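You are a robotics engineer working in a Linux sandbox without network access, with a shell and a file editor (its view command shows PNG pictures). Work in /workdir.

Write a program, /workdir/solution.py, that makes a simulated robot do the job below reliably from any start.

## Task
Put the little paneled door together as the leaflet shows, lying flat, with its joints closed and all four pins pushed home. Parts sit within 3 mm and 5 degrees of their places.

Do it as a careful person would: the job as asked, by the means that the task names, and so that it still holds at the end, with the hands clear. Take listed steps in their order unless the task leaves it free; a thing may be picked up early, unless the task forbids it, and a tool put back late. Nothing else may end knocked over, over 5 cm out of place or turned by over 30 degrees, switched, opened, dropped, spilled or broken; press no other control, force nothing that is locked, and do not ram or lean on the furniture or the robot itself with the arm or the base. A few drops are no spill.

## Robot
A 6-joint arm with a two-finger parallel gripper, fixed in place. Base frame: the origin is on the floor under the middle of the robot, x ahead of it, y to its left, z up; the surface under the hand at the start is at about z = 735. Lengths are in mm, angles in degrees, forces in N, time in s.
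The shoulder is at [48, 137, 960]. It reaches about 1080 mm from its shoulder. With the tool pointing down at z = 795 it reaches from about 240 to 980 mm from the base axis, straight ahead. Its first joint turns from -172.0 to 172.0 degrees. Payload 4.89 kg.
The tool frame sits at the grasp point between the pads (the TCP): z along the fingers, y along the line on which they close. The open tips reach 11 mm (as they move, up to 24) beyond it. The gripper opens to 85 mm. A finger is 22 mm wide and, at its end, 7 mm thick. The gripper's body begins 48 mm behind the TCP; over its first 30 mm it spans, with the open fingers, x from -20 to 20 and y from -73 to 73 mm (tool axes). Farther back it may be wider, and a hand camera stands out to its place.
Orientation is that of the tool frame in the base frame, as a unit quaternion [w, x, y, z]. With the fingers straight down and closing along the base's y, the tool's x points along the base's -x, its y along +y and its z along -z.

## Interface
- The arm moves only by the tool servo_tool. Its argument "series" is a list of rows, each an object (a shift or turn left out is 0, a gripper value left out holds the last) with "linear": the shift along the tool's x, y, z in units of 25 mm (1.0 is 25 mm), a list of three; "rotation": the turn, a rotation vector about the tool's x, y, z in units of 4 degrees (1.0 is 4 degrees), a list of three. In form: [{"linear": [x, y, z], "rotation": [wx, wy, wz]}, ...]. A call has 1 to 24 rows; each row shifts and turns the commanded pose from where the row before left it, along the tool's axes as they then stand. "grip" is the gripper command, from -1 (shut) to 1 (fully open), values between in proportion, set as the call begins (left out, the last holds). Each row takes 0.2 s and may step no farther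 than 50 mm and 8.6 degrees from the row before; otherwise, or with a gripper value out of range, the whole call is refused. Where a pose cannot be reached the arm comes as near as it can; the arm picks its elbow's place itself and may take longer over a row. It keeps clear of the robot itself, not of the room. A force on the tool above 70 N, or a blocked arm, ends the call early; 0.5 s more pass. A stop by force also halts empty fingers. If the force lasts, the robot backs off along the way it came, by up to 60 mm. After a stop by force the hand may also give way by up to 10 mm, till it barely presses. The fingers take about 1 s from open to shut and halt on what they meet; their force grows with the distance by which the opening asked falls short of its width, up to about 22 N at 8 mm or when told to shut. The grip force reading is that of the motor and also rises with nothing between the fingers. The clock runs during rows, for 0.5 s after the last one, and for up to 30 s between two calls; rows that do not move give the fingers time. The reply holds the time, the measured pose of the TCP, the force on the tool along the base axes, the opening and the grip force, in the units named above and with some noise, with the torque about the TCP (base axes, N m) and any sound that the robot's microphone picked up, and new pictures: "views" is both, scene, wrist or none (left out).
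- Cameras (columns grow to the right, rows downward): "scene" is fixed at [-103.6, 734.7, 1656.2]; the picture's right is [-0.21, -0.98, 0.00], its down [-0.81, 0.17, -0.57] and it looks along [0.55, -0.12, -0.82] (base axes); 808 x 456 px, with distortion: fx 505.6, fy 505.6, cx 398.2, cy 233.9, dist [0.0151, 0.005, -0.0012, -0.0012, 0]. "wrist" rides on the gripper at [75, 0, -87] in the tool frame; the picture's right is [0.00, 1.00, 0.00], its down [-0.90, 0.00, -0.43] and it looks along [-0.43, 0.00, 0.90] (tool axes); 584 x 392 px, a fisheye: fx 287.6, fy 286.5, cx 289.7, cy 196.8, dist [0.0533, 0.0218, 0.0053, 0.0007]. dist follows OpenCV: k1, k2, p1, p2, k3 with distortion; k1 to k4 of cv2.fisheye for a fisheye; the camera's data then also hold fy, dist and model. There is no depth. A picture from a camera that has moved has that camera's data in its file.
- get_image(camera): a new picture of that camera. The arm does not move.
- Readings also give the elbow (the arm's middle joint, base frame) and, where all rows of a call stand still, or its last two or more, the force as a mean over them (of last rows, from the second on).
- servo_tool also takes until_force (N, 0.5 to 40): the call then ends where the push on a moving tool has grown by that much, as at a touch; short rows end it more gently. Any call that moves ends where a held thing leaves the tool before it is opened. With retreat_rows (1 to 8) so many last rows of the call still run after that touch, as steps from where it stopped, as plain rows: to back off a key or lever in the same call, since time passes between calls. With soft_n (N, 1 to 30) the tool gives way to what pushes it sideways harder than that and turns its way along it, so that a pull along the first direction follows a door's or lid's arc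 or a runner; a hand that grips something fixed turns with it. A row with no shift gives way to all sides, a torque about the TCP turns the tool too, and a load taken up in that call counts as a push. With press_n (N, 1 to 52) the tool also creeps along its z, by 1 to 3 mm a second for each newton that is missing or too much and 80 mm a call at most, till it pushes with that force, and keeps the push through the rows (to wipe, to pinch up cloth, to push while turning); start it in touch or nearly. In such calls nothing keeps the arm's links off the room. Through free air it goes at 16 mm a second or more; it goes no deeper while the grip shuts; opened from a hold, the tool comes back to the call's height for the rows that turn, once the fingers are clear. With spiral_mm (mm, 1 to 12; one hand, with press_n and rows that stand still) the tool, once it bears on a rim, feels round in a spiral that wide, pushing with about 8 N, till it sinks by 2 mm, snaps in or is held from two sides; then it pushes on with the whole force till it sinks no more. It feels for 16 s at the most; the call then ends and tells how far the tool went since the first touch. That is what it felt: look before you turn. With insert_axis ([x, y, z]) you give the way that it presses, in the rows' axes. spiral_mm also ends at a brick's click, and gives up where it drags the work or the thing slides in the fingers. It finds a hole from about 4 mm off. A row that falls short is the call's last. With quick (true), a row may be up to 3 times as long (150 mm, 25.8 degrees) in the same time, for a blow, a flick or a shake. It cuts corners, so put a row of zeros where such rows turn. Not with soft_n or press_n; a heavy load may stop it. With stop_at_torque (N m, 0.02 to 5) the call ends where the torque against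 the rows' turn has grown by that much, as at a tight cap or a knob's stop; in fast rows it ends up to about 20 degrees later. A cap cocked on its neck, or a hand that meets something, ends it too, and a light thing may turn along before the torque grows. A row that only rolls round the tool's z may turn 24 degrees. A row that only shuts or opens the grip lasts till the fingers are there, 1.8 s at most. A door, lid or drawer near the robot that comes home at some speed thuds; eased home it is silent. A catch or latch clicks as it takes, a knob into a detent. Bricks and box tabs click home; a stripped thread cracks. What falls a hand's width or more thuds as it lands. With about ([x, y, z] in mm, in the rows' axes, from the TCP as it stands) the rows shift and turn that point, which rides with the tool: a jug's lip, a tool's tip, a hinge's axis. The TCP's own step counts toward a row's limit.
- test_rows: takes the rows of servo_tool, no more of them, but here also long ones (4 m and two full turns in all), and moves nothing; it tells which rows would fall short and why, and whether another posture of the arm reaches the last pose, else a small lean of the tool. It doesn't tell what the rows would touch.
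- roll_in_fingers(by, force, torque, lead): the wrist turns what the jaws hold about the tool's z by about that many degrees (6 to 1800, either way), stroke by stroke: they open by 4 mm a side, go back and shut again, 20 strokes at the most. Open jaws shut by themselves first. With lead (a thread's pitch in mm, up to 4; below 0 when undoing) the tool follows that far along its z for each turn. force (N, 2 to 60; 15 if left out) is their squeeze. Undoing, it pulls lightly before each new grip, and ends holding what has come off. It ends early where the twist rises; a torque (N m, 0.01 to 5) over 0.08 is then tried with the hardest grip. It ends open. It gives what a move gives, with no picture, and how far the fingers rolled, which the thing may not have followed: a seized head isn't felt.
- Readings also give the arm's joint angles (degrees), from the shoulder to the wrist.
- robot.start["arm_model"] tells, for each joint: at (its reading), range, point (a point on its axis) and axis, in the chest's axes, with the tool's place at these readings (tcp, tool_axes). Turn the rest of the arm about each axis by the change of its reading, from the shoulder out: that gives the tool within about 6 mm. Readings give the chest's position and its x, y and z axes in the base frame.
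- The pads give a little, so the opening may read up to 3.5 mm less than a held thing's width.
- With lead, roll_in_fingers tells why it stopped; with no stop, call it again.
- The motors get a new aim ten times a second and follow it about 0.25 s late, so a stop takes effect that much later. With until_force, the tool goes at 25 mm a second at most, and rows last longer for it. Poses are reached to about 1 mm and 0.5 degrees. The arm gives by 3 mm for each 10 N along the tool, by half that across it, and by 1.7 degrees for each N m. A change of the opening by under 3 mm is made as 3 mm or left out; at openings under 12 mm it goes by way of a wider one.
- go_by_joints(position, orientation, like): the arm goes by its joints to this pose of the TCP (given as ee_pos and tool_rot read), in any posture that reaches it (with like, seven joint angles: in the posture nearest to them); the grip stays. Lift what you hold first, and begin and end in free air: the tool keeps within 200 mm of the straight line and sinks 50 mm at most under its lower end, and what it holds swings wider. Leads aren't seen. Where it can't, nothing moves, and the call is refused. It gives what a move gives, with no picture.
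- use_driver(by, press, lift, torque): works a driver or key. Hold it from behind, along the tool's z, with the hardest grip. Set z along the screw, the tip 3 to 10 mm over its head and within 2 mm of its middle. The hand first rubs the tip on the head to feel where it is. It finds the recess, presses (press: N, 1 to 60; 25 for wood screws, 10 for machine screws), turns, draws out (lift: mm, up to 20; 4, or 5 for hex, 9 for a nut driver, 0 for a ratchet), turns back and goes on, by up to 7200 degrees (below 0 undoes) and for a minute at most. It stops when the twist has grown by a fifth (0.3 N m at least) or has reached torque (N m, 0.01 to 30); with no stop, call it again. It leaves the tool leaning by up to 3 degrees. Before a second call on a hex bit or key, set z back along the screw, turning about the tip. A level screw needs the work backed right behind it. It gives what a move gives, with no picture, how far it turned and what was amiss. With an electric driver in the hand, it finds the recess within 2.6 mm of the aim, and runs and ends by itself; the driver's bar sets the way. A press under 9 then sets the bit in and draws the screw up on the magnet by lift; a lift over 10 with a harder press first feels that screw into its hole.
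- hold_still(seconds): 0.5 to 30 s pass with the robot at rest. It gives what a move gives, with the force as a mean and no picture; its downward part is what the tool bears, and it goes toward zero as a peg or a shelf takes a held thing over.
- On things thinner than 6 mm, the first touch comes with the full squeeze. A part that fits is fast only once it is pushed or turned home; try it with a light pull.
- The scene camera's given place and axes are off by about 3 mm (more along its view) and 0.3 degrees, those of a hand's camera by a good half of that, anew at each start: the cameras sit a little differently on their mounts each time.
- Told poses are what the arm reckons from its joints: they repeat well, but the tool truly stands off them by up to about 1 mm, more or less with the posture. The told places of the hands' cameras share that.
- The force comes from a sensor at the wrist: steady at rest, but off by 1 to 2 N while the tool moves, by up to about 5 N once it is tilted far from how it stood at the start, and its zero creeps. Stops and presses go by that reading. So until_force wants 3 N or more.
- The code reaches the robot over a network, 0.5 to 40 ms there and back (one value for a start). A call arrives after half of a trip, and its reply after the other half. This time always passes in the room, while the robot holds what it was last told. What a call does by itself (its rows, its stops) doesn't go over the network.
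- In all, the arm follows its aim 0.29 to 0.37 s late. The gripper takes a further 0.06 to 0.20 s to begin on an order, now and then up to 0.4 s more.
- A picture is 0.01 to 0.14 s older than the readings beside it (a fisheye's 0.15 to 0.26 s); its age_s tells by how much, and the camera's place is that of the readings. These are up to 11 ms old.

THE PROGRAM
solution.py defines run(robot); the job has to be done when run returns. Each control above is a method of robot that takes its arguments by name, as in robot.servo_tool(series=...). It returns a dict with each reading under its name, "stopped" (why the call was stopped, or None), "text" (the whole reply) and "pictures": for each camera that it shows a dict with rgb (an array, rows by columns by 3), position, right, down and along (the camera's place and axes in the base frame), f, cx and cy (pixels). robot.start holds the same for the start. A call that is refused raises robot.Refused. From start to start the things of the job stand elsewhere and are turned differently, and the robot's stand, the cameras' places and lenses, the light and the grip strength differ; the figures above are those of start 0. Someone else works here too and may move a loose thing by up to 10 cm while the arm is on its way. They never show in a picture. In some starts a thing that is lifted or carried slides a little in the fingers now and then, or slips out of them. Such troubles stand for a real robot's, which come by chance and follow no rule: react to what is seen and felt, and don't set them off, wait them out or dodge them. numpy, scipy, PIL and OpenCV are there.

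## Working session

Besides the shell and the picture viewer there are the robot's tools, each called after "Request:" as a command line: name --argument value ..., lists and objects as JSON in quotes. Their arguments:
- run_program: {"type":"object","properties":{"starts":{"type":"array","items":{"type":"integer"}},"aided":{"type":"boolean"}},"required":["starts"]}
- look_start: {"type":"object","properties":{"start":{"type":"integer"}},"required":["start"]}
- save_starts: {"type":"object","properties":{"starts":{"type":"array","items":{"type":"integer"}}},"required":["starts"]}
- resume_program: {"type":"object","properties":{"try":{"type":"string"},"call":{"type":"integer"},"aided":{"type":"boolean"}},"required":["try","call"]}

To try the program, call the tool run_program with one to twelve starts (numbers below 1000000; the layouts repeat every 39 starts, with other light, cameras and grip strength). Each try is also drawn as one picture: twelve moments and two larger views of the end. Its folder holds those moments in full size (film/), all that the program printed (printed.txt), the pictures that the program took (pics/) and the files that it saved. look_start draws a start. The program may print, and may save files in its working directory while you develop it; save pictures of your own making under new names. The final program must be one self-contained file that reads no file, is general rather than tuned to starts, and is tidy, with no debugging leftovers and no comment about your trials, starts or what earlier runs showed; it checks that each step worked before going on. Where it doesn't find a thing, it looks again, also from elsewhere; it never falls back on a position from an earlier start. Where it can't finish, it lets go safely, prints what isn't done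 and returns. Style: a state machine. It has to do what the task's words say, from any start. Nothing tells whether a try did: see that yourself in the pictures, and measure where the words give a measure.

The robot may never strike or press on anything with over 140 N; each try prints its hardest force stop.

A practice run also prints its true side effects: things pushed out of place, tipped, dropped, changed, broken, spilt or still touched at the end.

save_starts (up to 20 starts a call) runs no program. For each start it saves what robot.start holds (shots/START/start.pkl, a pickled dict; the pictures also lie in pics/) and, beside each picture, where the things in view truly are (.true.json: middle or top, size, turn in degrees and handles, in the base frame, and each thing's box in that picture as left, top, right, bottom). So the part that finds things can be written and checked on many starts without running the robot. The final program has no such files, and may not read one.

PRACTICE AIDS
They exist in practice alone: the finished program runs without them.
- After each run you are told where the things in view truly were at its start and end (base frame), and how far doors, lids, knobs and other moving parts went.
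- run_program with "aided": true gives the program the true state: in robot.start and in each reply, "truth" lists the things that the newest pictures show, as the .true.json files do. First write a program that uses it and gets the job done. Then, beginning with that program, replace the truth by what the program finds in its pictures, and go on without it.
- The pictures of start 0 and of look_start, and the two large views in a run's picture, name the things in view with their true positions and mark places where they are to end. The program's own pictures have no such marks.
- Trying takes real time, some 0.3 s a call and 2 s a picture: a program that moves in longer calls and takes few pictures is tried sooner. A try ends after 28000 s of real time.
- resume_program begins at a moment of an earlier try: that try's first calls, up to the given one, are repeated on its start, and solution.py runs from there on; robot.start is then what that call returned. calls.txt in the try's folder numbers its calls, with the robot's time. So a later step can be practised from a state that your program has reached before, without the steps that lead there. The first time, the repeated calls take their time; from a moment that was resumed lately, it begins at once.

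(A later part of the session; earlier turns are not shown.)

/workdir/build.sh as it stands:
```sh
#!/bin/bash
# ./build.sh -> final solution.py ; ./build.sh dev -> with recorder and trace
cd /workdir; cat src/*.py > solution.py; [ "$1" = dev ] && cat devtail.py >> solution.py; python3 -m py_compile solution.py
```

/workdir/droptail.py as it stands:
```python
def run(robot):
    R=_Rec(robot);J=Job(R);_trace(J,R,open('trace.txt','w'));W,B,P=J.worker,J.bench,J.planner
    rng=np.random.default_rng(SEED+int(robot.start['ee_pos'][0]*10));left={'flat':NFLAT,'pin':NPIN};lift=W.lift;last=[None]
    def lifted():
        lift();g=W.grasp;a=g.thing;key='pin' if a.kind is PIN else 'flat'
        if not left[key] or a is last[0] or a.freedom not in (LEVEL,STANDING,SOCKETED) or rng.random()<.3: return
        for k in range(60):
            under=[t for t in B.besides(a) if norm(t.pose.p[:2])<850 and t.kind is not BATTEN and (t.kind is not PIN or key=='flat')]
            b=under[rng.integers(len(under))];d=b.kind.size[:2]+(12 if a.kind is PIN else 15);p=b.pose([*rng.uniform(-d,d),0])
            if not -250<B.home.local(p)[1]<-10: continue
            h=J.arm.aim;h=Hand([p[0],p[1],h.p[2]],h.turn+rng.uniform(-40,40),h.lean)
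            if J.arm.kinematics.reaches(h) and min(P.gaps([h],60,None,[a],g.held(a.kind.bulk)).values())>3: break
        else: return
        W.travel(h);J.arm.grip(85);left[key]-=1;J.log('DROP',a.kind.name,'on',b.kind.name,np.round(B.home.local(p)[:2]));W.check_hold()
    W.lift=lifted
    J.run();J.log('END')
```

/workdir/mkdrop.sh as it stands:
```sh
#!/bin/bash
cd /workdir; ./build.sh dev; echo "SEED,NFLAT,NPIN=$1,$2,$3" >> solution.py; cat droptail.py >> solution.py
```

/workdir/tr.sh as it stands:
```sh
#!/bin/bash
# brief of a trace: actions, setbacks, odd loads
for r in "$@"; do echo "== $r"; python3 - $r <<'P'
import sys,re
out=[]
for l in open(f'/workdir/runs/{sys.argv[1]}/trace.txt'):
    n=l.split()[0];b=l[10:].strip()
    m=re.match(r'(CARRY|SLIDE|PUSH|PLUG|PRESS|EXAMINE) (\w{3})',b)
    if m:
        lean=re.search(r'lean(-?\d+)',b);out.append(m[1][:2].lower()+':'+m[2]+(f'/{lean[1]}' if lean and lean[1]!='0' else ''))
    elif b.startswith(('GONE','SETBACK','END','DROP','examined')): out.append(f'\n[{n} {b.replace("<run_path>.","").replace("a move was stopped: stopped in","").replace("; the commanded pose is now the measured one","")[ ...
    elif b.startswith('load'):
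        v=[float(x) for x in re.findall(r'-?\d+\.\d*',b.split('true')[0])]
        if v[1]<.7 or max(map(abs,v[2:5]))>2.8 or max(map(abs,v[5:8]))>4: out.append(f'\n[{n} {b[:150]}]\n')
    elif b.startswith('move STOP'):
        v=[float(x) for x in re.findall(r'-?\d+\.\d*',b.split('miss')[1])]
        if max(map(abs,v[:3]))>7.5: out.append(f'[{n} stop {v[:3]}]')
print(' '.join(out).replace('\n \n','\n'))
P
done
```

```bash
cd /workdir; sed -n 1,90p runs/034_start51/trace.txt
```

```text
 17  709s EXAMINE knob stile(-0.1,-131.9,-178.8d) L-
 24  755s   examined knob stile(-0.2,-131.8,-178.8d) L0.95
 24  755s EXAMINE pin(-75.4,-137.9,z29.0,t90) L-
 31  781s   examined pin(-76.0,-137.9,z29.0,t90) L0.87
 31  781s SURVEY mount [-0.61 -0.36 -5.36 -0.04  0.18  0.11] pads 0.2
 31  781s       batten(0.0,32.7,0.0d) L1.00 
 31  781s       hinge stile(-0.1,1.3,-0.0d) L1.00 SET 
 31  781s       pin holder(-216.5,-224.9,-0.1d) L0.99 
 31  781s       end rail(89.8,-63.8,89.9d) L0.99 SET g0.0
 31  781s       end rail(-90.0,-61.6,-90.2d) L0.97 SET g0.0
 31  781s       middle rail(-0.2,-63.9,90.0d) L1.00 SET 
 31  781s       panel(-45.1,-62.1,92.1d) L1.00 SET 
 31  781s       panel(45.0,-60.7,91.1d) L1.00 SET 
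 31  781s       knob stile(-0.2,-131.8,-178.8d) L0.95 
 31  781s       pin(-90.1,-3.7,z2.0,t0) L1.00 
 31  781s       pin(89.9,-3.7,z2.0,t0) L1.00 
 31  781s       pin(-358.9,-52.5,z0.0,t0) L1.00 
 31  781s       pin(-76.0,-137.9,z29.0,t90) L0.87 
 31  781s PRESS pin(89.9,-3.7,z2.0,t0) L1.00
 33  788s     grip 0.0 13N
 35  792s     move ok miss [0.1 0.4 9.3] F [ 0. -5. 16.] op0.0
 37  794s PRESS pin(-90.1,-3.7,z2.0,t0) L1.00
 39  798s     grip 0.0 19N
 41  801s     move ok miss [-0.5  0.4  9.3] F [ 1. -4. 16.] op0.0
 43  804s CARRY pin(-76.0,-137.9,z29.0,t90) L0.87 turn104 lean0 op34 cost11 -> (148,-228)
 45  815s   look pin(-76.2,-137.8,z29.0,t90) L0.95
 47  819s     move ok miss [ 0.2 -0.8  0.6] F [0. 0. 0.] op33.6
 48  820s     grip 13.9 23N
 52  833s     move STOP stopped in row 8: the force on the tool  miss [-0.2  0.2  0.8] F [0. 0. 0.] op13.7
 54  835s EXAMINE pin(147.9,-227.7,z7.0,t90) L0.95
 61  854s   examined pin(147.3,-225.8,z7.0,t90) L0.91
 61  854s PUSH knob stile(0.2,-131.8,-178.9d) L1.00 lean0 d7.0 op85.0
 64  863s     move ok miss [ 0.3 -0.1  0. ] F [ 0.  0. -0.] op85.2
 65  864s     move STOP stopped in row 3: the force on the tool  miss [-0.1 -4.7 -0.8] F [ 1. -1. -1.] op85.2
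 69  869s   look knob stile(0.1,-129.1,179.9d) L1.00 SET
 69  869s PLUG pin(147.8,-226.3,z7.0,t90) L1.00 turn-56 lean-48 op34 cost12 -> (-90,-124)
 71  875s   look pin(146.8,-225.8,z7.0,t90) L1.00
 73  879s     move ok miss [-0.   0.6  0.1] F [ 0.  1. -0.] op34.0
 74  881s     grip 13.7 22N
 78  890s   load L1.0>1.0 step [ 2.7 -0.2  1.1] [-0.   0.4 -0. ] true []
 80  894s     move ok miss [-0.4  0.1  0.2] F [0. 1. 0.] op13.7
 84  901s   look pin(-90.0,-124.2,z2.0,t0) L1.00
 84  901s PRESS pin(-90.0,-124.2,z2.0,t0) L1.00
 86  906s     grip 0.0 19N
 88  910s     move STOP stopped in row 8: the force on the tool  miss [0.2 0.9 9.4] F [ 0. -0.  2.] op0.0
 90  912s PLUG pin(-359.4,-52.7,z0.0,t0) L1.00 turn126 lean24 op34 cost6 -> (90,-125)
 92  916s   look pin(-358.3,-52.2,z0.0,t0) L1.00
 94  920s     move ok miss [ 0.5 -0.2  0. ] F [ 0.  0. -0.] op34.4
 95  921s     grip 13.9 23N
 99  934s   load L1.0>1.0 step [ 1.2 -0.5  1.2] [-0.  -0.3  0. ] true []
103  940s     move ok miss [-0.1 -0.1  1.7] F [0. 1. 2.] op13.9
107  945s   look pin(90.0,-124.2,z1.1,t0) L1.00
107  945s PRESS pin(90.0,-124.2,z1.1,t0) L1.00
109  949s     grip 0.0 19N
111  953s     move STOP stopped in row 8: the force on the tool  miss [-0.2  0.1  9.4] F [ 1. -1.  2.] op0.0
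115  957s   look
117  960s   look
117  960s END cpu 69
```

```bash
cd /workdir; export OMP_NUM_THREADS=1 OPENBLAS_NUM_THREADS=1; ./mkdrop.sh 11 0 3; python3 -m py_compile solution.py
```

```text
(no output)
```

Request:
run_program --starts '[101,104,109,113,120,126]'

```text
start 101: the program ran to its end; ended at 836 s after 383 calls; force stops 0; side effects: none; picture: runs/035_start101/film.png
truly, at the start (base frame, mm): knob stile middle [416.0, 552.0, 756.0], turned -47.0 degrees; drilled end rail middle [582.0, 662.0, 746.0], turned 38.0 degrees; drilled end rail middle [803.0, 409.0, 746.0], turned 167.0 degrees; double-grooved rail middle [633.0, 472.0, 746.0], turned -43.0 degrees; raised panel middle [433.0, 840.0, 746.0], turned -144.0 degrees; raised panel middle [690.0, 265.0, 746.0], turned -169.0 degrees; walnut pin middle [549.0, 620.0, 751.0], turned 145.0 degrees; walnut pin middle [302.0, 809.0, 751.0], turned 102.0 degrees; walnut pin middle [471.0, 750.0, 751.0], turned -119.0 degrees; walnut pin middle [568.0, 801.0, 751.0], turned 42.0 degrees; pin holder middle [374.0, 710.0, 750.0], turned -51.0 degrees
truly, at the end (base frame, mm): knob stile middle [583.0, 601.0, 756.0], turned 128.0 degrees; drilled end rail middle [578.0, 712.0, 746.0], turned -51.0 degrees; drilled end rail middle [690.0, 571.0, 746.0], turned 129.0 degrees; double-grooved rail middle [634.0, 641.0, 746.0], turned -51.0 degrees; raised panel middle [607.0, 677.0, 746.0], turned 129.0 degrees; raised panel middle [663.0, 607.0, 746.0], turned 129.0 degrees; walnut pin middle [531.0, 674.0, 753.0], turned -179.0 degrees; walnut pin middle [643.0, 533.0, 753.0], turned 57.0 degrees; walnut pin middle [737.0, 609.0, 753.0], turned -126.0 degrees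; walnut pin middle [625.0, 749.0, 753.0], turned -67.0 degrees; hinge stile middle [685.0, 682.0, 746.0], turned -51.0 degrees; pin holder middle [374.0, 710.0, 750.0], turned -51.0 degrees; leaflet middle [794.0, 816.0, 868.0], turned -49.0 degrees
truly, parts that move: brown mailer right inner wall turns from 90 (shut) to 0 (open) degrees: -0 at the start, -0 to -0 on the way, -0 at the end; brown mailer right wall top turns from 90 (shut) to 0 (open) degrees: -0 at the start, -0 to -0 on the way, -0 at the end; brown mailer right back ear turns from 90 (shut) to 0 (open) degrees: 0 at the start, 0 to 0 on the way, 0 at the end; brown mailer right lid wing turns from 90 (shut) to 0 (open) degrees: 0 at the start, 0 to 0 on the way, 0 at the end; brown mailer right outer wall turns from 90 (shut) to 0 (open) degrees: -0 at the start, -0 to -0 on the way, -0 at the end
While pinning the hinge side: the pin is not in the fingers.
While pinning the knob side: the pin is not in the fingers.
While pinning the knob side: the pin is not in the fingers.
The door is put together.

start 104: the program ran to its end; ended at 1006 s after 471 calls; force stops 0; side effects: none; picture: runs/035_start104/film.png
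truly, at the start (base frame, mm): knob stile middle [351.0, 483.0, 756.0], turned -66.0 degrees; drilled end rail middle [373.0, 762.0, 746.0], turned -55.0 degrees; drilled end rail middle [502.0, 318.0, 746.0], turned 28.0 degrees; double-grooved rail middle [551.0, 518.0, 746.0], turned 47.0 degrees; raised panel middle [224.0, 875.0, 746.0], turned -62.0 degrees; raised panel middle [720.0, 428.0, 746.0], turned -53.0 degrees; walnut pin middle [480.0, 661.0, 751.0], turned 103.0 degrees; walnut pin middle [143.0, 789.0, 751.0], turned 102.0 degrees; walnut pin middle [437.0, 583.0, 751.0], turned -32.0 degrees; walnut pin middle [412.0, 678.0, 751.0], turned -44.0 degrees; turned spacer middle [653.0, 222.0, 755.0], turned -51.0 degrees; turned spacer middle [686.0, 157.0, 755.0], turned -51.0 degrees; large drill bushing middle [737.0, 265.0, 757.0], turned -51.0 degrees; small drill bushing middle [763.0, 232.0, 757.0], turned -51.0 degrees; medium drill bushing middle [758.0, 309.0, 757.0], turned -51.0 degrees; bushing holder middle [767.0, 263.0, 748.0], turned -51.0 degrees
truly, at the end (base frame, mm): knob stile middle [441.0, 600.0, 756.0], turned 129.0 degrees; drilled end rail middle [436.0, 711.0, 746.0], turned -52.0 degrees; drilled end rail middle [549.0, 571.0, 746.0], turned 129.0 degrees; double-grooved rail middle [493.0, 641.0, 746.0], turned 129.0 degrees; raised panel middle [465.0, 677.0, 746.0], turned -52.0 degrees; raised panel middle [521.0, 606.0, 746.0], turned -52.0 degrees; walnut pin middle [484.0, 749.0, 753.0], turned 24.0 degrees; walnut pin middle [501.0, 533.0, 753.0], turned 77.0 degrees; walnut pin middle [595.0, 608.0, 753.0], turned -48.0 degrees; walnut pin middle [389.0, 673.0, 753.0], turned -58.0 degrees; hinge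 stile middle [544.0, 682.0, 746.0], turned -51.0 degrees; pin holder middle [234.0, 709.0, 750.0], turned -52.0 degrees; leaflet middle [672.0, 843.0, 868.0], turned -51.0 degrees
truly, parts that move: brown mailer right inner wall turns from 90 (shut) to 0 (open) degrees: -0 at the start, -0 to -0 on the way, -0 at the end; brown mailer right back ear turns from 90 (shut) to 0 (open) degrees: 0 at the start, 0 to 0 on the way, 0 at the end; brown mailer right wall top turns from 90 (shut) to 0 (open) degrees: -0 at the start, -0 to -0 on the way, -0 at the end; brown mailer right outer wall turns from 90 (shut) to 0 (open) degrees: -0 at the start, -0 to -0 on the way, -0 at the end; brown mailer right lid wing turns from 90 (shut) to 0 (open) degrees: 0 at the start, 0 to 0 on the way, 0 at the end; brown mailer right front ear turns from 90 (shut) to 0 (open) degrees: -0 at the start, -0 to -0 on the way, -0 at the end
While fitting the three rails: a move ended early (stopped in row 8: the held thing left the tool; the commanded pose is now the measured one).
While fitting the three rails: a move ended early (stopped in row 4: the held thing left the tool; the commanded pose is now the measured one).
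While fitting the three rails: the pin is not in the fingers.
While pinning the hinge side: the pin is not in the fingers.
The door is put together.

start 109: the program ran to its end; ended at 903 s after 421 calls; force stops 0; side effects: none; picture: runs/035_start109/film.png
truly, at the start (base frame, mm): knob stile middle [411.0, 613.0, 756.0], turned -49.0 degrees; drilled end rail middle [362.0, 804.0, 746.0], turned 28.0 degrees; drilled end rail middle [709.0, 394.0, 746.0], turned -59.0 degrees; double-grooved rail middle [558.0, 429.0, 746.0], turned -26.0 degrees; raised panel middle [372.0, 957.0, 746.0], turned -48.0 degrees; raised panel middle [404.0, 452.0, 746.0], turned -112.0 degrees; walnut pin middle [255.0, 861.0, 751.0], turned -32.0 degrees; walnut pin middle [207.0, 661.0, 751.0], turned 61.0 degrees; walnut pin middle [294.0, 607.0, 751.0], turned 103.0 degrees; walnut pin middle [155.0, 786.0, 751.0], turned -123.0 degrees
truly, at the end (base frame, mm): knob stile middle [442.0, 600.0, 756.0], turned 128.0 degrees; drilled end rail middle [437.0, 712.0, 746.0], turned -51.0 degrees; drilled end rail middle [549.0, 571.0, 746.0], turned 129.0 degrees; double-grooved rail middle [493.0, 641.0, 746.0], turned -51.0 degrees; raised panel middle [465.0, 676.0, 746.0], turned -51.0 degrees; raised panel middle [521.0, 606.0, 746.0], turned -51.0 degrees; walnut pin middle [484.0, 749.0, 753.0], turned 6.0 degrees; walnut pin middle [389.0, 674.0, 753.0], turned 71.0 degrees; walnut pin middle [596.0, 608.0, 753.0], turned 81.0 degrees; walnut pin middle [501.0, 533.0, 753.0], turned 6.0 degrees; hinge stile middle [544.0, 682.0, 746.0], turned -52.0 degrees; pin holder middle [233.0, 710.0, 750.0], turned -51.0 degrees; leaflet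 middle [714.0, 773.0, 868.0], turned -54.0 degrees
truly, parts that move: brown mailer right inner wall turns from 90 (shut) to 0 (open) degrees: -0 at the start, -0 to -0 on the way, -0 at the end; brown mailer right wall top turns from 90 (shut) to 0 (open) degrees: -0 at the start, -0 to -0 on the way, -0 at the end; brown mailer right outer wall turns from 90 (shut) to 0 (open) degrees: -0 at the start, -0 to -0 on the way, -0 at the end; brown mailer right lid wing turns from 90 (shut) to 0 (open) degrees: 0 at the start, 0 to 0 on the way, 0 at the end
While fitting the three rails: a move ended early (stopped in row 4: the held thing left the tool; the commanded pose is now the measured one).
While pinning the hinge side: the pin is not in the fingers.
While pinning the knob side: the pin is not in the fingers.
While pinning the knob side: a move ended early (stopped in row 22: the held thing left the tool; the commanded pose is now the measured one).
The door is put together.

start 113: the program ran to its end; ended at 977 s after 450 calls; force stops 0; side effects: none; picture: runs/035_start113/film.png
truly, at the start (base frame, mm): knob stile middle [271.0, 459.0, 756.0], turned 132.0 degrees; drilled end rail middle [299.0, 609.0, 746.0], turned 155.0 degrees; drilled end rail middle [498.0, 251.0, 746.0], turned -82.0 degrees; double-grooved rail middle [606.0, 395.0, 746.0], turned -136.0 degrees; raised panel middle [326.0, 847.0, 746.0], turned 169.0 degrees; raised panel middle [401.0, 515.0, 746.0], turned -132.0 degrees; walnut pin middle [384.0, 439.0, 751.0], turned 108.0 degrees; walnut pin middle [233.0, 779.0, 751.0], turned 16.0 degrees; walnut pin middle [83.0, 659.0, 751.0], turned -134.0 degrees; walnut pin middle [221.0,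 689.0, 751.0], turned 12.0 degrees; turned spacer middle [582.0, 152.0, 755.0], turned -51.0 degrees; large drill bushing middle [666.0, 195.0, 757.0], turned -51.0 degrees; medium drill bushing middle [688.0, 239.0, 757.0], turned -51.0 degrees; turned spacer middle [615.0, 86.0, 755.0], turned -51.0 degrees; small drill bushing middle [693.0, 162.0, 757.0], turned -51.0 degrees; small drill bushing middle [714.0, 206.0, 757.0], turned -51.0 degrees
truly, at the end (base frame, mm): knob stile middle [371.0, 530.0, 756.0], turned 129.0 degrees; drilled end rail middle [366.0, 641.0, 746.0], turned -51.0 degrees; drilled end rail middle [478.0, 500.0, 746.0], turned 129.0 degrees; double-grooved rail middle [422.0, 570.0, 746.0], turned -51.0 degrees; raised panel middle [394.0, 607.0, 746.0], turned 129.0 degrees; raised panel middle [450.0, 535.0, 746.0], turned -52.0 degrees; walnut pin middle [525.0, 538.0, 753.0], turned 95.0 degrees; walnut pin middle [413.0, 679.0, 753.0], turned -21.0 degrees; walnut pin middle [431.0, 463.0, 753.0], turned 144.0 degrees; walnut pin middle [319.0, 603.0, 753.0], turned -12.0 degrees; hinge stile middle [473.0, 611.0, 746.0], turned -51.0 degrees; pin holder middle [162.0, 639.0, 750.0], turned -51.0 degrees; leaflet middle [632.0, 715.0, 868.0], turned -46.0 degrees
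truly, parts that move: brown mailer right inner wall turns from 90 (shut) to 0 (open) degrees: -0 at the start, -0 to -0 on the way, -0 at the end; brown mailer right wall top turns from 90 (shut) to 0 (open) degrees: -0 at the start, -0 to -0 on the way, -0 at the end; brown mailer right outer wall turns from 90 (shut) to 0 (open) degrees: -0 at the start, -0 to -0 on the way, -0 at the end; brown mailer right lid wing turns from 90 (shut) to 0 (open) degrees: 0 at the start, 0 to 0 on the way, 0 at the end; brown mailer right back ear turns from 90 (shut) to 0 (open) degrees: 0 at the start, 0 to 0 on the way, 0 at the end; brown mailer right front ear turns from 90 (shut) to 0 (open) degrees: -0 at the start, -0 to -0 on the way, -0 at the end
While fitting the three rails: the pin is not in the fingers.
While pinning the hinge side: the pin is not in the fingers.
While pinning the hinge side: the pin is not in the fingers.
The door is put together.

start 120: the program ran to its end; ended at 842 s after 401 calls; force stops 0; side effects: none; picture: runs/035_start120/film.png
truly, at the start (base frame, mm): knob stile middle [325.0, 470.0, 756.0], turned 122.0 degrees; drilled end rail middle [297.0, 696.0, 746.0], turned -141.0 degrees; drilled end rail middle [658.0, 411.0, 746.0], turned 133.0 degrees; double-grooved rail middle [585.0, 467.0, 746.0], turned 159.0 degrees; raised panel middle [204.0, 839.0, 746.0], turned -152.0 degrees; raised panel middle [449.0, 536.0, 746.0], turned 130.0 degrees; walnut pin middle [347.0, 762.0, 751.0], turned 27.0 degrees; walnut pin middle [257.0, 638.0, 751.0], turned 42.0 degrees; walnut pin middle [39.0, 753.0, 751.0], turned -151.0 degrees; walnut pin middle [63.0, 778.0, 751.0], turned 86.0 degrees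; pin holder middle [162.0, 710.0, 750.0], turned -51.0 degrees
truly, at the end (base frame, mm): knob stile middle [372.0, 600.0, 756.0], turned 128.0 degrees; drilled end rail middle [478.0, 570.0, 746.0], turned 129.0 degrees; drilled end rail middle [366.0, 711.0, 746.0], turned -51.0 degrees; double-grooved rail middle [422.0, 641.0, 746.0], turned 129.0 degrees; raised panel middle [394.0, 676.0, 746.0], turned 128.0 degrees; raised panel middle [450.0, 605.0, 746.0], turned 129.0 degrees; walnut pin middle [413.0, 748.0, 753.0], turned 72.0 degrees; walnut pin middle [525.0, 608.0, 753.0], turned 33.0 degrees; walnut pin middle [432.0, 532.0, 753.0], turned 173.0 degrees; walnut pin middle [320.0, 673.0, 753.0], turned -117.0 degrees; hinge stile middle [473.0, 681.0, 746.0], turned -51.0 degrees; pin holder middle [162.0, 710.0, 750.0], turned -51.0 degrees; leaflet middle [557.0, 848.0, 868.0], turned -53.0 degrees
truly, parts that move: brown mailer right inner wall turns from 90 (shut) to 0 (open) degrees: -0 at the start, -0 to -0 on the way, -0 at the end; brown mailer right lid wing turns from 90 (shut) to 0 (open) degrees: 0 at the start, 0 to 0 on the way, 0 at the end; brown mailer right wall top turns from 90 (shut) to 0 (open) degrees: -0 at the start, -0 to -0 on the way, -0 at the end; brown mailer right front ear turns from 90 (shut) to 0 (open) degrees: -0 at the start, -0 to -0 on the way, -0 at the end; brown mailer right outer wall turns from 90 (shut) to 0 (open) degrees: -0 at the start, -0 to -0 on the way, -0 at the end
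While fitting the three rails: the pin is not in the fingers.
While pinning the hinge side: the pin is not in the fingers.
While pinning the knob side: the pin is not in the fingers.
The door is put together.

start 126: the program ran to its end; ended at 617 s after 316 calls; force stops 0; side effects: none; picture: runs/035_start126/film.png
truly, at the start (base frame, mm): knob stile middle [370.0, 510.0, 756.0], turned 123.0 degrees; drilled end rail middle [490.0, 843.0, 746.0], turned -46.0 degrees; drilled end rail middle [745.0, 416.0, 746.0], turned -45.0 degrees; double-grooved rail middle [567.0, 547.0, 746.0], turned -143.0 degrees; raised panel middle [315.0, 863.0, 746.0], turned 41.0 degrees; raised panel middle [563.0, 400.0, 746.0], turned -65.0 degrees; walnut pin middle [187.0, 699.0, 751.0], turned 160.0 degrees; walnut pin middle [391.0, 391.0, 751.0], turned 56.0 degrees; walnut pin middle [444.0, 602.0, 751.0], turned -176.0 degrees; walnut pin middle [523.0, 778.0, 751.0], turned -70.0 degrees; pin holder middle [268.0, 675.0, 750.0], turned -51.0 degrees
truly, at the end (base frame, mm): knob stile middle [477.0, 566.0, 756.0], turned 129.0 degrees; drilled end rail middle [472.0, 677.0, 746.0], turned -52.0 degrees; drilled end rail middle [584.0, 536.0, 746.0], turned 129.0 degrees; double-grooved rail middle [528.0, 606.0, 746.0], turned -52.0 degrees; raised panel middle [500.0, 642.0, 746.0], turned -52.0 degrees; raised panel middle [556.0, 570.0, 746.0], turned -51.0 degrees; walnut pin middle [424.0, 640.0, 753.0], turned 108.0 degrees; walnut pin middle [537.0, 499.0, 753.0], turned 65.0 degrees; walnut pin middle [630.0, 573.0, 753.0], turned 90.0 degrees; walnut pin middle [518.0, 714.0, 753.0], turned -77.0 degrees; hinge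 stile middle [578.0, 647.0, 746.0], turned -51.0 degrees; pin holder middle [268.0, 675.0, 750.0], turned -51.0 degrees; leaflet middle [750.0, 741.0, 868.0], turned -48.0 degrees
truly, parts that move: brown mailer right inner wall turns from 90 (shut) to 0 (open) degrees: -0 at the start, -0 to -0 on the way, -0 at the end; brown mailer right wall top turns from 90 (shut) to 0 (open) degrees: -0 at the start, -0 to -0 on the way, -0 at the end; brown mailer right back ear turns from 90 (shut) to 0 (open) degrees: 0 at the start, 0 to 0 on the way, 0 at the end; brown mailer right outer wall turns from 90 (shut) to 0 (open) degrees: -0 at the start, -0 to -0 on the way, -0 at the end
While fitting the three rails: the pin is not in the fingers.
While fitting the three rails: the panel is not where it was.
The door is put together.
```

```bash
cd /workdir; ./tr.sh 035_start101 035_start104 035_start109 035_start113 035_start120 035_start126
```

```text
== 035_start101
pl:pin ca:end sl:end ca:mid sl:mid ca:end sl:end pl:pin/16 
[113 DROP pin on pin holder [-264. -209.]]
[113 SETBACK the pin is not in the fingers @ ['bring', 'plug', 'lifted', 'check_hold']]
 pl:pin/8 pr:pin pl:pin/24 pr:pin ca:pan/8 sl:pan pu:pan/8 ca:pan sl:pan pu:pan/8 ca:kno sl:kno pl:pin 
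[266 DROP pin on knob stile [ -99. -151.]]
[266 SETBACK the pin is not in the fingers @ ['bring', 'plug', 'lifted', 'check_hold']]
 ex:pin 
[288 examined pin(-99.6,-198.5,z7.0,t90) L0.91]
 ca:pin ex:pin 
[306 examined pin(141.4,-226.6,z7.0,t90) L0.90]
 pl:pin/-48 pr:pin pl:pin 
[335 DROP pin on knob stile [ -35. -105.]]
[335 SETBACK the pin is not in the fingers @ ['bring', 'plug', 'lifted', 'check_hold']]
 ex:pin 
[358 examined pin(-35.6,-104.7,z21.9,t0) L0.95]
 pl:pin pr:pin 
[383 END]

== 035_start104
pl:pin ca:end sl:end ca:mid [64 stop [-48.1, 7.2, 0.3]] 
[64 SETBACK a move ended early (stopped in row 8: the held thing left the tool) @ ['carry', 'set_down', 'travel', 'go']]
 ca:mid ca:end sl:end pl:pin [123 stop [-302.1, -66.1, -0.5]] 
[123 SETBACK a move ended early (stopped in row 4: the held thing left the tool) @ ['plug', 'lifted', 'travel', 'go']]
 ex:pin 
[146 examined pin(7.6,-92.3,z3.0,t79) L0.88]
 pl:pin 
[154 DROP pin on pin holder [-182. -192.]]
[154 SETBACK the pin is not in the fingers @ ['bring', 'plug', 'lifted', 'check_hold']]
 ex:pin 
[177 examined pin(-207.8,-110.0,z7.0,t90) L0.90]
 pl:pin/40 ca:mid sl:mid pl:pin/-40 pr:pin pl:pin 
[247 DROP pin on middle rail [  9. -80.]]
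[247 SETBACK the pin is not in the fingers @ ['bring', 'plug', 'lifted', 'check_hold']]
 ex:pin 
[269 examined pin(47.0,-57.2,z7.0,t90) L0.82]
 ca:pin ex:pin 
[303 examined pin(179.3,-49.8,z7.0,t90) L0.88]
 pl:pin/-40 pr:pin ca:kno ca:pan sl:pan pu:pan/8 ca:pan sl:pan pu:pan/8 ca:kno sl:kno pl:pin pr:pin pl:pin/8 pr:pin [465 stop [-0.2, 0.3, 8.9]] 
[471 END]

== 035_start109
ca:kno ca:end 
[39 SETBACK a move ended early (stopped in row 4: the held thing left the tool) @ ['carry', 'lifted', 'lift', 'go']]
 ca:end sl:end ca:mid sl:mid ca:end ca:end sl:end pl:pin pr:pin pl:pin 
[173 DROP pin on middle rail [ 17. -30.]]
[173 SETBACK the pin is not in the fingers @ ['bring', 'plug', 'lifted', 'check_hold']]
 ex:pin 
[196 examined pin(31.1,-189.0,z7.0,t90) L0.90]
 pl:pin/-40 pr:pin ca:pan sl:pan pu:pan/8 pu:pan/8 ca:pan/32 sl:pan pu:pan/8 ca:kno sl:kno pl:pin/-16 
[322 DROP pin on panel [-43. -69.]]
[322 SETBACK the pin is not in the fingers @ ['bring', 'plug', 'lifted', 'check_hold']]
 ex:pin 
[345 examined pin(-41.2,-71.1,z21.9,t0) L0.98]
 pl:pin pr:pin pl:pin [372 stop [-8.8, -1.282, 1.0]] 
[372 SETBACK a move ended early (stopped in row 22: the held thing left the tool) @ ['plug', 'lifted', 'travel', 'go']]
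 ex:pin 
[395 examined pin(-69.4,-212.9,z7.0,t90) L0.91]
 pl:pin/-48 pr:pin [415 stop [0.1, -0.2, 9.3]] 
[421 END]

== 035_start113
ca:end sl:end ca:pan ca:mid sl:mid pl:pin 
[85 DROP pin on hinge stile [-95. -23.]]
[85 SETBACK the pin is not in the fingers @ ['bring', 'plug', 'lifted', 'check_hold']]
 ex:pin 
[108 examined pin(-33.6,-89.3,z7.0,t90) L0.75]
 ca:end ca:end sl:end ca:pin ex:pin 
[179 examined pin(-193.0,-47.5,z7.0,t90) L0.89]
 pl:pin/-40 pr:pin [201 stop [-0.1, 0.4, 9.2]] pl:pin 
[211 DROP pin on hinge stile [ 42. -31.]]
[211 SETBACK the pin is not in the fingers @ ['bring', 'plug', 'lifted', 'check_hold']]
 ex:pin 
[234 examined pin(43.2,-31.5,z0.0,t0) L0.70]
 ex:pin 
[256 examined pin(43.1,-31.4,z0.0,t0) L0.72]
 pl:pin/16 
[264 DROP pin on knob stile [ -87. -248.]]
[264 SETBACK the pin is not in the fingers @ ['bring', 'plug', 'lifted', 'check_hold']]
 ex:pin 
[287 examined pin(-41.8,-317.1,z7.0,t90) L0.91]
 pl:pin pr:pin ca:kno ca:pan sl:pan pu:pan/8 ca:pan sl:pan pu:pan/8 ca:kno sl:kno pl:pin/-48 pr:pin [423 stop [0.0, -0.1, 9.3]] pl:pin pr:pin [444 stop [-0.2, 0.3, 9.2]] 
[450 END]

== 035_start120
ca:mid sl:mid ca:pan ca:end sl:end pl:pin pl:pin 
[101 DROP pin on middle rail [  13. -101.]]
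[101 SETBACK the pin is not in the fingers @ ['bring', 'plug', 'lifted', 'check_hold']]
 ex:pin 
[124 examined pin(13.2,-101.3,z21.9,t0) L0.92]
 ca:end sl:end pl:pin pr:pin pl:pin 
[177 DROP pin on middle rail [  -7. -144.]]
[177 SETBACK the pin is not in the fingers @ ['bring', 'plug', 'lifted', 'check_hold']]
 ex:pin 
[199 examined pin(17.3,-194.9,z7.0,t90) L0.91]
 pl:pin/-40 pr:pin ca:kno ca:pan sl:pan pu:pan/8 ca:pan sl:pan pu:pan/8 ca:kno sl:kno pl:pin 
[329 DROP pin on knob stile [  85. -131.]]
[329 SETBACK the pin is not in the fingers @ ['bring', 'plug', 'lifted', 'check_hold']]
 ex:pin 
[352 examined pin(92.3,-44.8,z29.0,t90) L0.88]
 pl:pin/40 pr:pin pl:pin pr:pin [395 stop [0.3, 0.2, 8.8]] 
[401 END]

== 035_start126
pl:pin 
[25 DROP pin on middle rail [140. -81.]]
[25 SETBACK the pin is not in the fingers @ ['bring', 'plug', 'lifted', 'check_hold']]
 ex:pin 
[48 examined pin(248.5,-114.7,z7.0,t90) L0.92]
 ca:mid sl:mid ca:end/16 sl:end ca:end sl:end 
[119 GONE panel(183.8,-165.6,76.8d) L0.28]
[119 SETBACK the panel is not where it was @ ['advance', 'slide', 'look_at', 'look']]
 pl:pin/-40 pr:pin pl:pin/8 pr:pin ca:kno ca:pan sl:pan pu:pan/8 ca:pan sl:pan pu:pan/8 ca:kno sl:kno pl:pin pr:pin pl:pin pr:pin [310 stop [-0.4, -0.3, 8.9]] 
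[316 END]
```

```bash
cd /workdir; export OMP_NUM_THREADS=1 OPENBLAS_NUM_THREADS=1; cp -r src src_bak_035; ./mkdrop.sh 12 2 1; python3 -m py_compile solution.py
```

```text
(no output)
```

Request:
run_program --starts '[131,137,142,148,153,160]'

```text
start 131: the program ran to its end; ended at 998 s after 450 calls; force stops 0; side effects: none; picture: runs/036_start131/film.png
truly, at the start (base frame, mm): knob stile middle [574.0, 420.0, 756.0], turned -154.0 degrees; drilled end rail middle [491.0, 887.0, 746.0], turned -59.0 degrees; drilled end rail middle [844.0, 304.0, 746.0], turned 139.0 degrees; double-grooved rail middle [766.0, 421.0, 746.0], turned -76.0 degrees; raised panel middle [506.0, 701.0, 746.0], turned -174.0 degrees; raised panel middle [716.0, 230.0, 746.0], turned -44.0 degrees; walnut pin middle [380.0, 493.0, 751.0], turned -113.0 degrees; walnut pin middle [421.0, 767.0, 751.0], turned 48.0 degrees; walnut pin middle [328.0, 740.0, 751.0], turned -5.0 degrees; walnut pin middle [388.0, 731.0, 751.0], turned 151.0 degrees; turned spacer middle [794.0, 152.0, 755.0], turned -51.0 degrees
truly, at the end (base frame, mm): knob stile middle [583.0, 530.0, 756.0], turned 129.0 degrees; drilled end rail middle [578.0, 641.0, 746.0], turned -52.0 degrees; drilled end rail middle [690.0, 500.0, 746.0], turned 129.0 degrees; double-grooved rail middle [634.0, 571.0, 746.0], turned -52.0 degrees; raised panel middle [606.0, 606.0, 746.0], turned 128.0 degrees; raised panel middle [663.0, 536.0, 746.0], turned -51.0 degrees; walnut pin middle [737.0, 538.0, 753.0], turned -174.0 degrees; walnut pin middle [625.0, 678.0, 753.0], turned 27.0 degrees; walnut pin middle [643.0, 463.0, 753.0], turned -26.0 degrees; walnut pin middle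 [531.0, 604.0, 753.0], turned 129.0 degrees; hinge stile middle [685.0, 611.0, 746.0], turned -51.0 degrees; pin holder middle [374.0, 639.0, 750.0], turned -52.0 degrees; leaflet middle [805.0, 732.0, 868.0], turned -52.0 degrees
truly, parts that move: brown mailer right inner wall turns from 90 (shut) to 0 (open) degrees: -0 at the start, -0 to -0 on the way, -0 at the end; brown mailer right lid wing turns from 90 (shut) to 0 (open) degrees: 0 at the start, 0 to 0 on the way, 0 at the end; brown mailer right wall top turns from 90 (shut) to 0 (open) degrees: -0 at the start, -0 to -0 on the way, -0 at the end; brown mailer lid turns from 90 (shut) to 0 (open) degrees: -0 at the start, -0 to -0 on the way, -0 at the end; brown mailer right outer wall turns from 90 (shut) to 0 (open) degrees: -0 at the start, -0 to -0 on the way, -0 at the end; brown mailer right front ear turns from 90 (shut) to 0 (open) degrees: -0 at the start, -0 to -0 on the way, -0 at the end; brown mailer right back ear turns from 90 (shut) to 0 (open) degrees: 0 at the start, 0 to 0 on the way, 0 at the end
While fitting the three rails: the end rail is not in the fingers.
While fitting the three rails: the end rail is not in the fingers.
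While pinning the hinge side: the pin is not in the fingers.
The door is put together.

start 137: the program ran to its end; ended at 878 s after 429 calls; force stops 0; side effects: none; picture: runs/036_start137/film.png
truly, at the start (base frame, mm): knob stile middle [528.0, 502.0, 756.0], turned -44.0 degrees; drilled end rail middle [438.0, 704.0, 746.0], turned -120.0 degrees; drilled end rail middle [780.0, 281.0, 746.0], turned 2.0 degrees; double-grooved rail middle [676.0, 362.0, 746.0], turned -32.0 degrees; raised panel middle [218.0, 641.0, 746.0], turned 129.0 degrees; raised panel middle [587.0, 227.0, 746.0], turned 7.0 degrees; walnut pin middle [447.0, 820.0, 751.0], turned -13.0 degrees; walnut pin middle [422.0, 391.0, 751.0], turned -47.0 degrees; walnut pin middle [422.0, 454.0, 751.0], turned -88.0 degrees; walnut pin middle [378.0, 342.0, 751.0], turned 66.0 degrees; pin holder middle [303.0, 569.0, 750.0], turned -51.0 degrees
truly, at the end (base frame, mm): knob stile middle [514.0, 458.0, 756.0], turned 129.0 degrees; drilled end rail middle [508.0, 569.0, 746.0], turned -51.0 degrees; drilled end rail middle [620.0, 428.0, 746.0], turned 129.0 degrees; double-grooved rail middle [564.0, 499.0, 746.0], turned -51.0 degrees; raised panel middle [593.0, 465.0, 746.0], turned 129.0 degrees; raised panel middle [537.0, 534.0, 746.0], turned -52.0 degrees; walnut pin middle [555.0, 607.0, 753.0], turned -35.0 degrees; walnut pin middle [461.0, 531.0, 753.0], turned -29.0 degrees; walnut pin middle [667.0, 466.0, 753.0], turned -176.0 degrees; walnut pin middle [574.0, 391.0, 753.0], turned 74.0 degrees; hinge stile middle [615.0, 540.0, 746.0], turned -51.0 degrees; pin holder middle [304.0, 568.0, 750.0], turned -51.0 degrees; leaflet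 middle [780.0, 624.0, 868.0], turned -47.0 degrees
truly, parts that move: brown mailer right inner wall turns from 90 (shut) to 0 (open) degrees: -0 at the start, -0 to -0 on the way, -0 at the end; brown mailer right wall top turns from 90 (shut) to 0 (open) degrees: -0 at the start, -0 to -0 on the way, -0 at the end; brown mailer right lid wing turns from 90 (shut) to 0 (open) degrees: 0 at the start, 0 to 0 on the way, 0 at the end; brown mailer right front ear turns from 90 (shut) to 0 (open) degrees: -0 at the start, -0 to -0 on the way, -0 at the end; brown mailer right outer wall turns from 90 (shut) to 0 (open) degrees: -0 at the start, -0 to -0 on the way, -0 at the end
While fitting the three rails: the knob stile is not in the fingers.
While fitting the three rails: a move ended early (stopped in row 11: the held thing left the tool; the commanded pose is now the measured one).
While pinning the hinge side: the pin is not in the fingers.
While sliding in the two panels: the panel is not in the fingers.
The door is put together.

start 142: the program ran to its end; ended at 1605 s after 759 calls; force stops 0; side effects: none; picture: runs/036_start142/film.png
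truly, at the start (base frame, mm): knob stile middle [567.0, 404.0, 756.0], turned -136.0 degrees; drilled end rail middle [478.0, 556.0, 746.0], turned -51.0 degrees; drilled end rail middle [818.0, 274.0, 746.0], turned 126.0 degrees; double-grooved rail middle [762.0, 370.0, 746.0], turned -22.0 degrees; raised panel middle [446.0, 804.0, 746.0], turned -61.0 degrees; raised panel middle [588.0, 267.0, 746.0], turned 3.0 degrees; walnut pin middle [463.0, 716.0, 751.0], turned -107.0 degrees; walnut pin middle [344.0, 726.0, 751.0], turned -78.0 degrees; walnut pin middle [237.0, 623.0, 751.0], turned -108.0 degrees; walnut pin middle [351.0, 475.0, 751.0], turned 66.0 degrees; pin holder middle [339.0, 604.0, 750.0], turned -51.0 degrees
truly, at the end (base frame, mm): knob stile middle [759.0, 333.0, 756.0], turned -142.0 degrees; drilled end rail middle [543.0, 605.0, 746.0], turned -52.0 degrees; drilled end rail middle [655.0, 464.0, 746.0], turned 128.0 degrees; double-grooved rail middle [599.0, 535.0, 746.0], turned -51.0 degrees; raised panel middle [446.0, 804.0, 746.0], turned -61.0 degrees; raised panel middle [589.0, 268.0, 746.0], turned 3.0 degrees; walnut pin middle [832.0, 234.0, 742.0], turned -143.0 degrees; walnut pin middle [344.0, 726.0, 751.0], turned -78.0 degrees; walnut pin middle [237.0, 623.0, 751.0], turned -108.0 degrees; walnut pin middle [351.0, 475.0, 751.0], turned 66.0 degrees; medium drill bushing middle [864.0, 203.0, 757.0], turned -51.0 degrees; large drill bushing middle [843.0, 159.0, 757.0], turned -51.0 degrees; small drill bushing middle [891.0, 170.0, 757.0], turned -52.0 degrees; bushing holder middle [873.0, 156.0, 748.0], turned -51.0 degrees; turned spacer middle [759.0, 116.0, 755.0], turned -51.0 degrees; small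 drill bushing middle [869.0, 126.0, 757.0], turned -51.0 degrees
truly, parts that move: brown mailer right inner wall turns from 90 (shut) to 0 (open) degrees: -0 at the start, -0 to -0 on the way, -0 at the end; brown mailer right wall top turns from 90 (shut) to 0 (open) degrees: -0 at the start, -0 to -0 on the way, -0 at the end; brown mailer right outer wall turns from 90 (shut) to 0 (open) degrees: -0 at the start, -0 to -0 on the way, -0 at the end; brown mailer right lid wing turns from 90 (shut) to 0 (open) degrees: 0 at the start, 0 to 0 on the way, 0 at the end
While fitting the three rails: the knob stile is not in the fingers.
While laying a fallen part flat: the knob stile is not where it was.
While fitting the three rails: the end rail is not in the fingers.
While pinning the hinge side: the pin is not in the fingers.
While pinning the hinge side: the knob stile is not where it was.
While pinning the hinge side: the knob stile is not where it was.
While pinning the hinge side: the knob stile is not where it was.
While pinning the hinge side: the knob stile is not where it was.
While pinning the hinge side: the knob stile is not where it was.
While pinning the hinge side: the knob stile is not where it was.
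While pinning the hinge side: the knob stile is not where it was.
While pinning the hinge side: the knob stile is not where it was.
While pinning the hinge side: the knob stile is not where it was.
Not done: panel, panel, knob stile, pin, pin, pin, pin

start 148: the program ran to its end; ended at 1026 s after 458 calls; force stops 0; side effects: none; picture: runs/036_start148/film.png
truly, at the start (base frame, mm): knob stile middle [411.0, 613.0, 756.0], turned -49.0 degrees; drilled end rail middle [361.0, 804.0, 746.0], turned 28.0 degrees; drilled end rail middle [709.0, 394.0, 746.0], turned -59.0 degrees; double-grooved rail middle [558.0, 429.0, 746.0], turned -26.0 degrees; raised panel middle [372.0, 957.0, 746.0], turned -48.0 degrees; raised panel middle [404.0, 453.0, 746.0], turned -112.0 degrees; walnut pin middle [254.0, 862.0, 751.0], turned -32.0 degrees; walnut pin middle [207.0, 661.0, 751.0], turned 61.0 degrees; walnut pin middle [293.0, 607.0, 751.0], turned 103.0 degrees; walnut pin middle [155.0, 786.0, 751.0], turned -123.0 degrees; pin holder middle [233.0, 710.0, 750.0], turned -51.0 degrees
truly, at the end (base frame, mm): knob stile middle [442.0, 601.0, 756.0], turned 128.0 degrees; drilled end rail middle [436.0, 712.0, 746.0], turned -51.0 degrees; drilled end rail middle [549.0, 571.0, 746.0], turned 129.0 degrees; double-grooved rail middle [493.0, 641.0, 746.0], turned -51.0 degrees; raised panel middle [466.0, 677.0, 746.0], turned -51.0 degrees; raised panel middle [521.0, 606.0, 746.0], turned -52.0 degrees; walnut pin middle [483.0, 749.0, 753.0], turned -69.0 degrees; walnut pin middle [389.0, 674.0, 753.0], turned 54.0 degrees; walnut pin middle [595.0, 609.0, 753.0], turned 117.0 degrees; walnut pin middle [501.0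, 533.0, 753.0], turned -159.0 degrees; hinge stile middle [543.0, 682.0, 746.0], turned -51.0 degrees; pin holder middle [233.0, 710.0, 750.0], turned -51.0 degrees; leaflet middle [714.0, 773.0, 868.0], turned -53.0 degrees
truly, parts that move: brown mailer right inner wall turns from 90 (shut) to 0 (open) degrees: -0 at the start, -0 to -0 on the way, -0 at the end; brown mailer right wall top turns from 90 (shut) to 0 (open) degrees: -0 at the start, -0 to -0 on the way, -0 at the end; brown mailer right front ear turns from 90 (shut) to 0 (open) degrees: -0 at the start, -0 to -0 on the way, -0 at the end; brown mailer right outer wall turns from 90 (shut) to 0 (open) degrees: -0 at the start, -0 to -0 on the way, -0 at the end; brown mailer right lid wing turns from 90 (shut) to 0 (open) degrees: 0 at the start, 0 to 0 on the way, 0 at the end
While fitting the three rails: the knob stile is not in the fingers.
While fitting the three rails: the end rail is not in the fingers.
While pinning the hinge side: the pin is not in the fingers.
The door is put together.

start 153: the program ran to its end; ended at 594 s after 262 calls; force stops 0; side effects: none; picture: runs/036_start153/film.png
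truly, at the start (base frame, mm): knob stile middle [380.0, 413.0, 756.0], turned 116.0 degrees; drilled end rail middle [431.0, 697.0, 746.0], turned -67.0 degrees; drilled end rail middle [728.0, 313.0, 746.0], turned 33.0 degrees; double-grooved rail middle [589.0, 364.0, 746.0], turned -39.0 degrees; raised panel middle [281.0, 750.0, 746.0], turned 139.0 degrees; raised panel middle [528.0, 455.0, 746.0], turned 72.0 degrees; walnut pin middle [176.0, 653.0, 751.0], turned 20.0 degrees; walnut pin middle [485.0, 872.0, 751.0], turned -2.0 degrees; walnut pin middle [450.0, 573.0, 751.0], turned -159.0 degrees; walnut pin middle [223.0, 661.0, 751.0], turned -96.0 degrees; pin holder middle [268.0, 604.0, 750.0], turned -51.0 degrees
truly, at the end (base frame, mm): knob stile middle [380.0, 413.0, 756.0], turned 116.0 degrees; drilled end rail middle [472.0, 606.0, 746.0], turned -52.0 degrees; drilled end rail middle [728.0, 313.0, 746.0], turned 33.0 degrees; double-grooved rail middle [589.0, 364.0, 746.0], turned -39.0 degrees; raised panel middle [281.0, 750.0, 746.0], turned 139.0 degrees; raised panel middle [796.0, 248.0, 765.0], turned 111.0 degrees; walnut pin middle [176.0, 653.0, 751.0], turned 20.0 degrees; walnut pin middle [485.0, 872.0, 751.0], turned -2.0 degrees; walnut pin middle [593.0, 341.0, 774.0], turned -163.0 degrees; walnut pin middle [223.0, 661.0, 751.0], turned -96.0 degrees; medium drill bushing middle [793.0, 203.0, 757.0], turned -52.0 degrees; small drill bushing middle [820.0, 170.0, 757.0], turned -51.0 degrees; large drill bushing middle [772.0, 159.0, 757.0], turned -51.0 degrees; bushing holder middle [803.0, 156.0, 748.0], turned -51.0 degrees; medium drill bushing middle [846.0, 137.0, 757.0], turned -51.0 degrees; small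 drill bushing middle [799.0, 126.0, 757.0], turned -51.0 degrees
truly, parts that move: brown mailer right inner wall turns from 90 (shut) to 0 (open) degrees: -0 at the start, -0 to -0 on the way, -0 at the end; brown mailer right wall top turns from 90 (shut) to 0 (open) degrees: -0 at the start, -0 to -0 on the way, -0 at the end
While fitting the three rails: the pin is not in the fingers.
While fitting the three rails: the panel is not in the fingers.
While laying a fallen part flat: a move ended early (stopped in row 4: the force on the tool changed by as much as was asked; the commanded pose now lies on the row's line, as far along as the tool got).
While laying a fallen part flat: a move ended early (stopped in row 4: the force on the tool changed by as much as was asked; the commanded pose now lies on the row's line, as far along as the tool got).
While laying a fallen part flat: a move ended early (stopped in row 4: the force on the tool changed by as much as was asked; the commanded pose now lies on the row's line, as far along as the tool got).
While laying a fallen part flat: a move ended early (stopped in row 4: the force on the tool changed by as much as was asked; the commanded pose now lies on the row's line, as far along as the tool got).
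While laying a fallen part flat: a move ended early (stopped in row 4: the force on the tool changed by as much as was asked; the commanded pose now lies on the row's line, as far along as the tool got).
While laying a fallen part flat: a move ended early (stopped in row 4: the force on the tool changed by as much as was asked; the commanded pose now lies on the row's line, as far along as the tool got).
While laying a fallen part flat: a move ended early (stopped in row 4: the force on the tool changed by as much as was asked; the commanded pose now lies on the row's line, as far along as the tool got).
While laying a fallen part flat: a move ended early (stopped in row 4: the force on the tool changed by as much as was asked; the commanded pose now lies on the row's line, as far along as the tool got).
While laying a fallen part flat: a move ended early (stopped in row 4: the force on the tool changed by as much as was asked; the commanded pose now lies on the row's line, as far along as the tool got).
Not done: middle rail, end rail, panel, panel, knob stile, pin, pin, pin, pin

start 160: the program ran to its end; ended at 1222 s after 549 calls; force stops 0; side effects: none; picture: runs/036_start160/film.png
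truly, at the start (base frame, mm): knob stile middle [381.0, 398.0, 756.0], turned -37.0 degrees; drilled end rail middle [421.0, 604.0, 746.0], turned 31.0 degrees; drilled end rail middle [733.0, 326.0, 746.0], turned 132.0 degrees; double-grooved rail middle [673.0, 361.0, 746.0], turned -51.0 degrees; raised panel middle [216.0, 639.0, 746.0], turned -63.0 degrees; raised panel middle [535.0, 236.0, 746.0], turned 24.0 degrees; walnut pin middle [505.0, 719.0, 751.0], turned -9.0 degrees; walnut pin middle [567.0, 467.0, 751.0], turned 131.0 degrees; walnut pin middle [629.0, 428.0, 751.0], turned -119.0 degrees; walnut pin middle [543.0, 446.0, 751.0], turned -46.0 degrees; turned spacer middle [723.0, 81.0, 755.0], turned -51.0 degrees; turned spacer middle [756.0, 15.0, 755.0], turned -51.0 degrees; large drill bushing middle [808.0, 124.0, 757.0], turned -51.0 degrees; small drill bushing middle [834.0, 91.0, 757.0], turned -51.0 degrees; bushing holder middle [838.0, 121.0, 748.0], turned -51.0 degrees; medium drill bushing middle [829.0, 168.0, 757.0], turned -51.0 degrees
truly, at the end (base frame, mm): knob stile middle [512.0, 460.0, 756.0], turned 129.0 degrees; drilled end rail middle [507.0, 571.0, 746.0], turned -51.0 degrees; drilled end rail middle [619.0, 430.0, 746.0], turned 129.0 degrees; double-grooved rail middle [563.0, 501.0, 746.0], turned -51.0 degrees; raised panel middle [536.0, 537.0, 746.0], turned -51.0 degrees; raised panel middle [592.0, 466.0, 746.0], turned 128.0 degrees; walnut pin middle [666.0, 468.0, 753.0], turned -16.0 degrees; walnut pin middle [572.0, 393.0, 753.0], turned 131.0 degrees; walnut pin middle [553.0, 609.0, 753.0], turned -133.0 degrees; walnut pin middle [459.0, 534.0, 753.0], turned -28.0 degrees; hinge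 stile middle [614.0, 541.0, 746.0], turned -51.0 degrees; pin holder middle [308.0, 563.0, 750.0], turned -54.0 degrees; leaflet middle [706.0, 743.0, 868.0], turned -53.0 degrees
truly, parts that move: brown mailer right inner wall turns from 90 (shut) to 0 (open) degrees: -0 at the start, -0 to -0 on the way, -0 at the end; brown mailer right wall top turns from 90 (shut) to 0 (open) degrees: -0 at the start, -0 to -0 on the way, -0 at the end; brown mailer right outer wall turns from 90 (shut) to 0 (open) degrees: -0 at the start, -0 to -0 on the way, -0 at the end; brown mailer right lid wing turns from 90 (shut) to 0 (open) degrees: 0 at the start, 0 to 0 on the way, 0 at the end; brown mailer right back ear turns from 90 (shut) to 0 (open) degrees: 0 at the start, 0 to 0 on the way, 0 at the end; brown mailer right front ear turns from 90 (shut) to 0 (open) degrees: -0 at the start, -0 to -0 on the way, -0 at the end
While fitting the three rails: the pin is not in the fingers.
While fitting the three rails: the middle rail is not in the fingers.
While laying a fallen part flat: the upended middle rail is not in the fingers.
While fitting the three rails: the middle rail is not in the fingers.
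While laying a fallen part flat: the panel is not where it was.
The door is put together.
```

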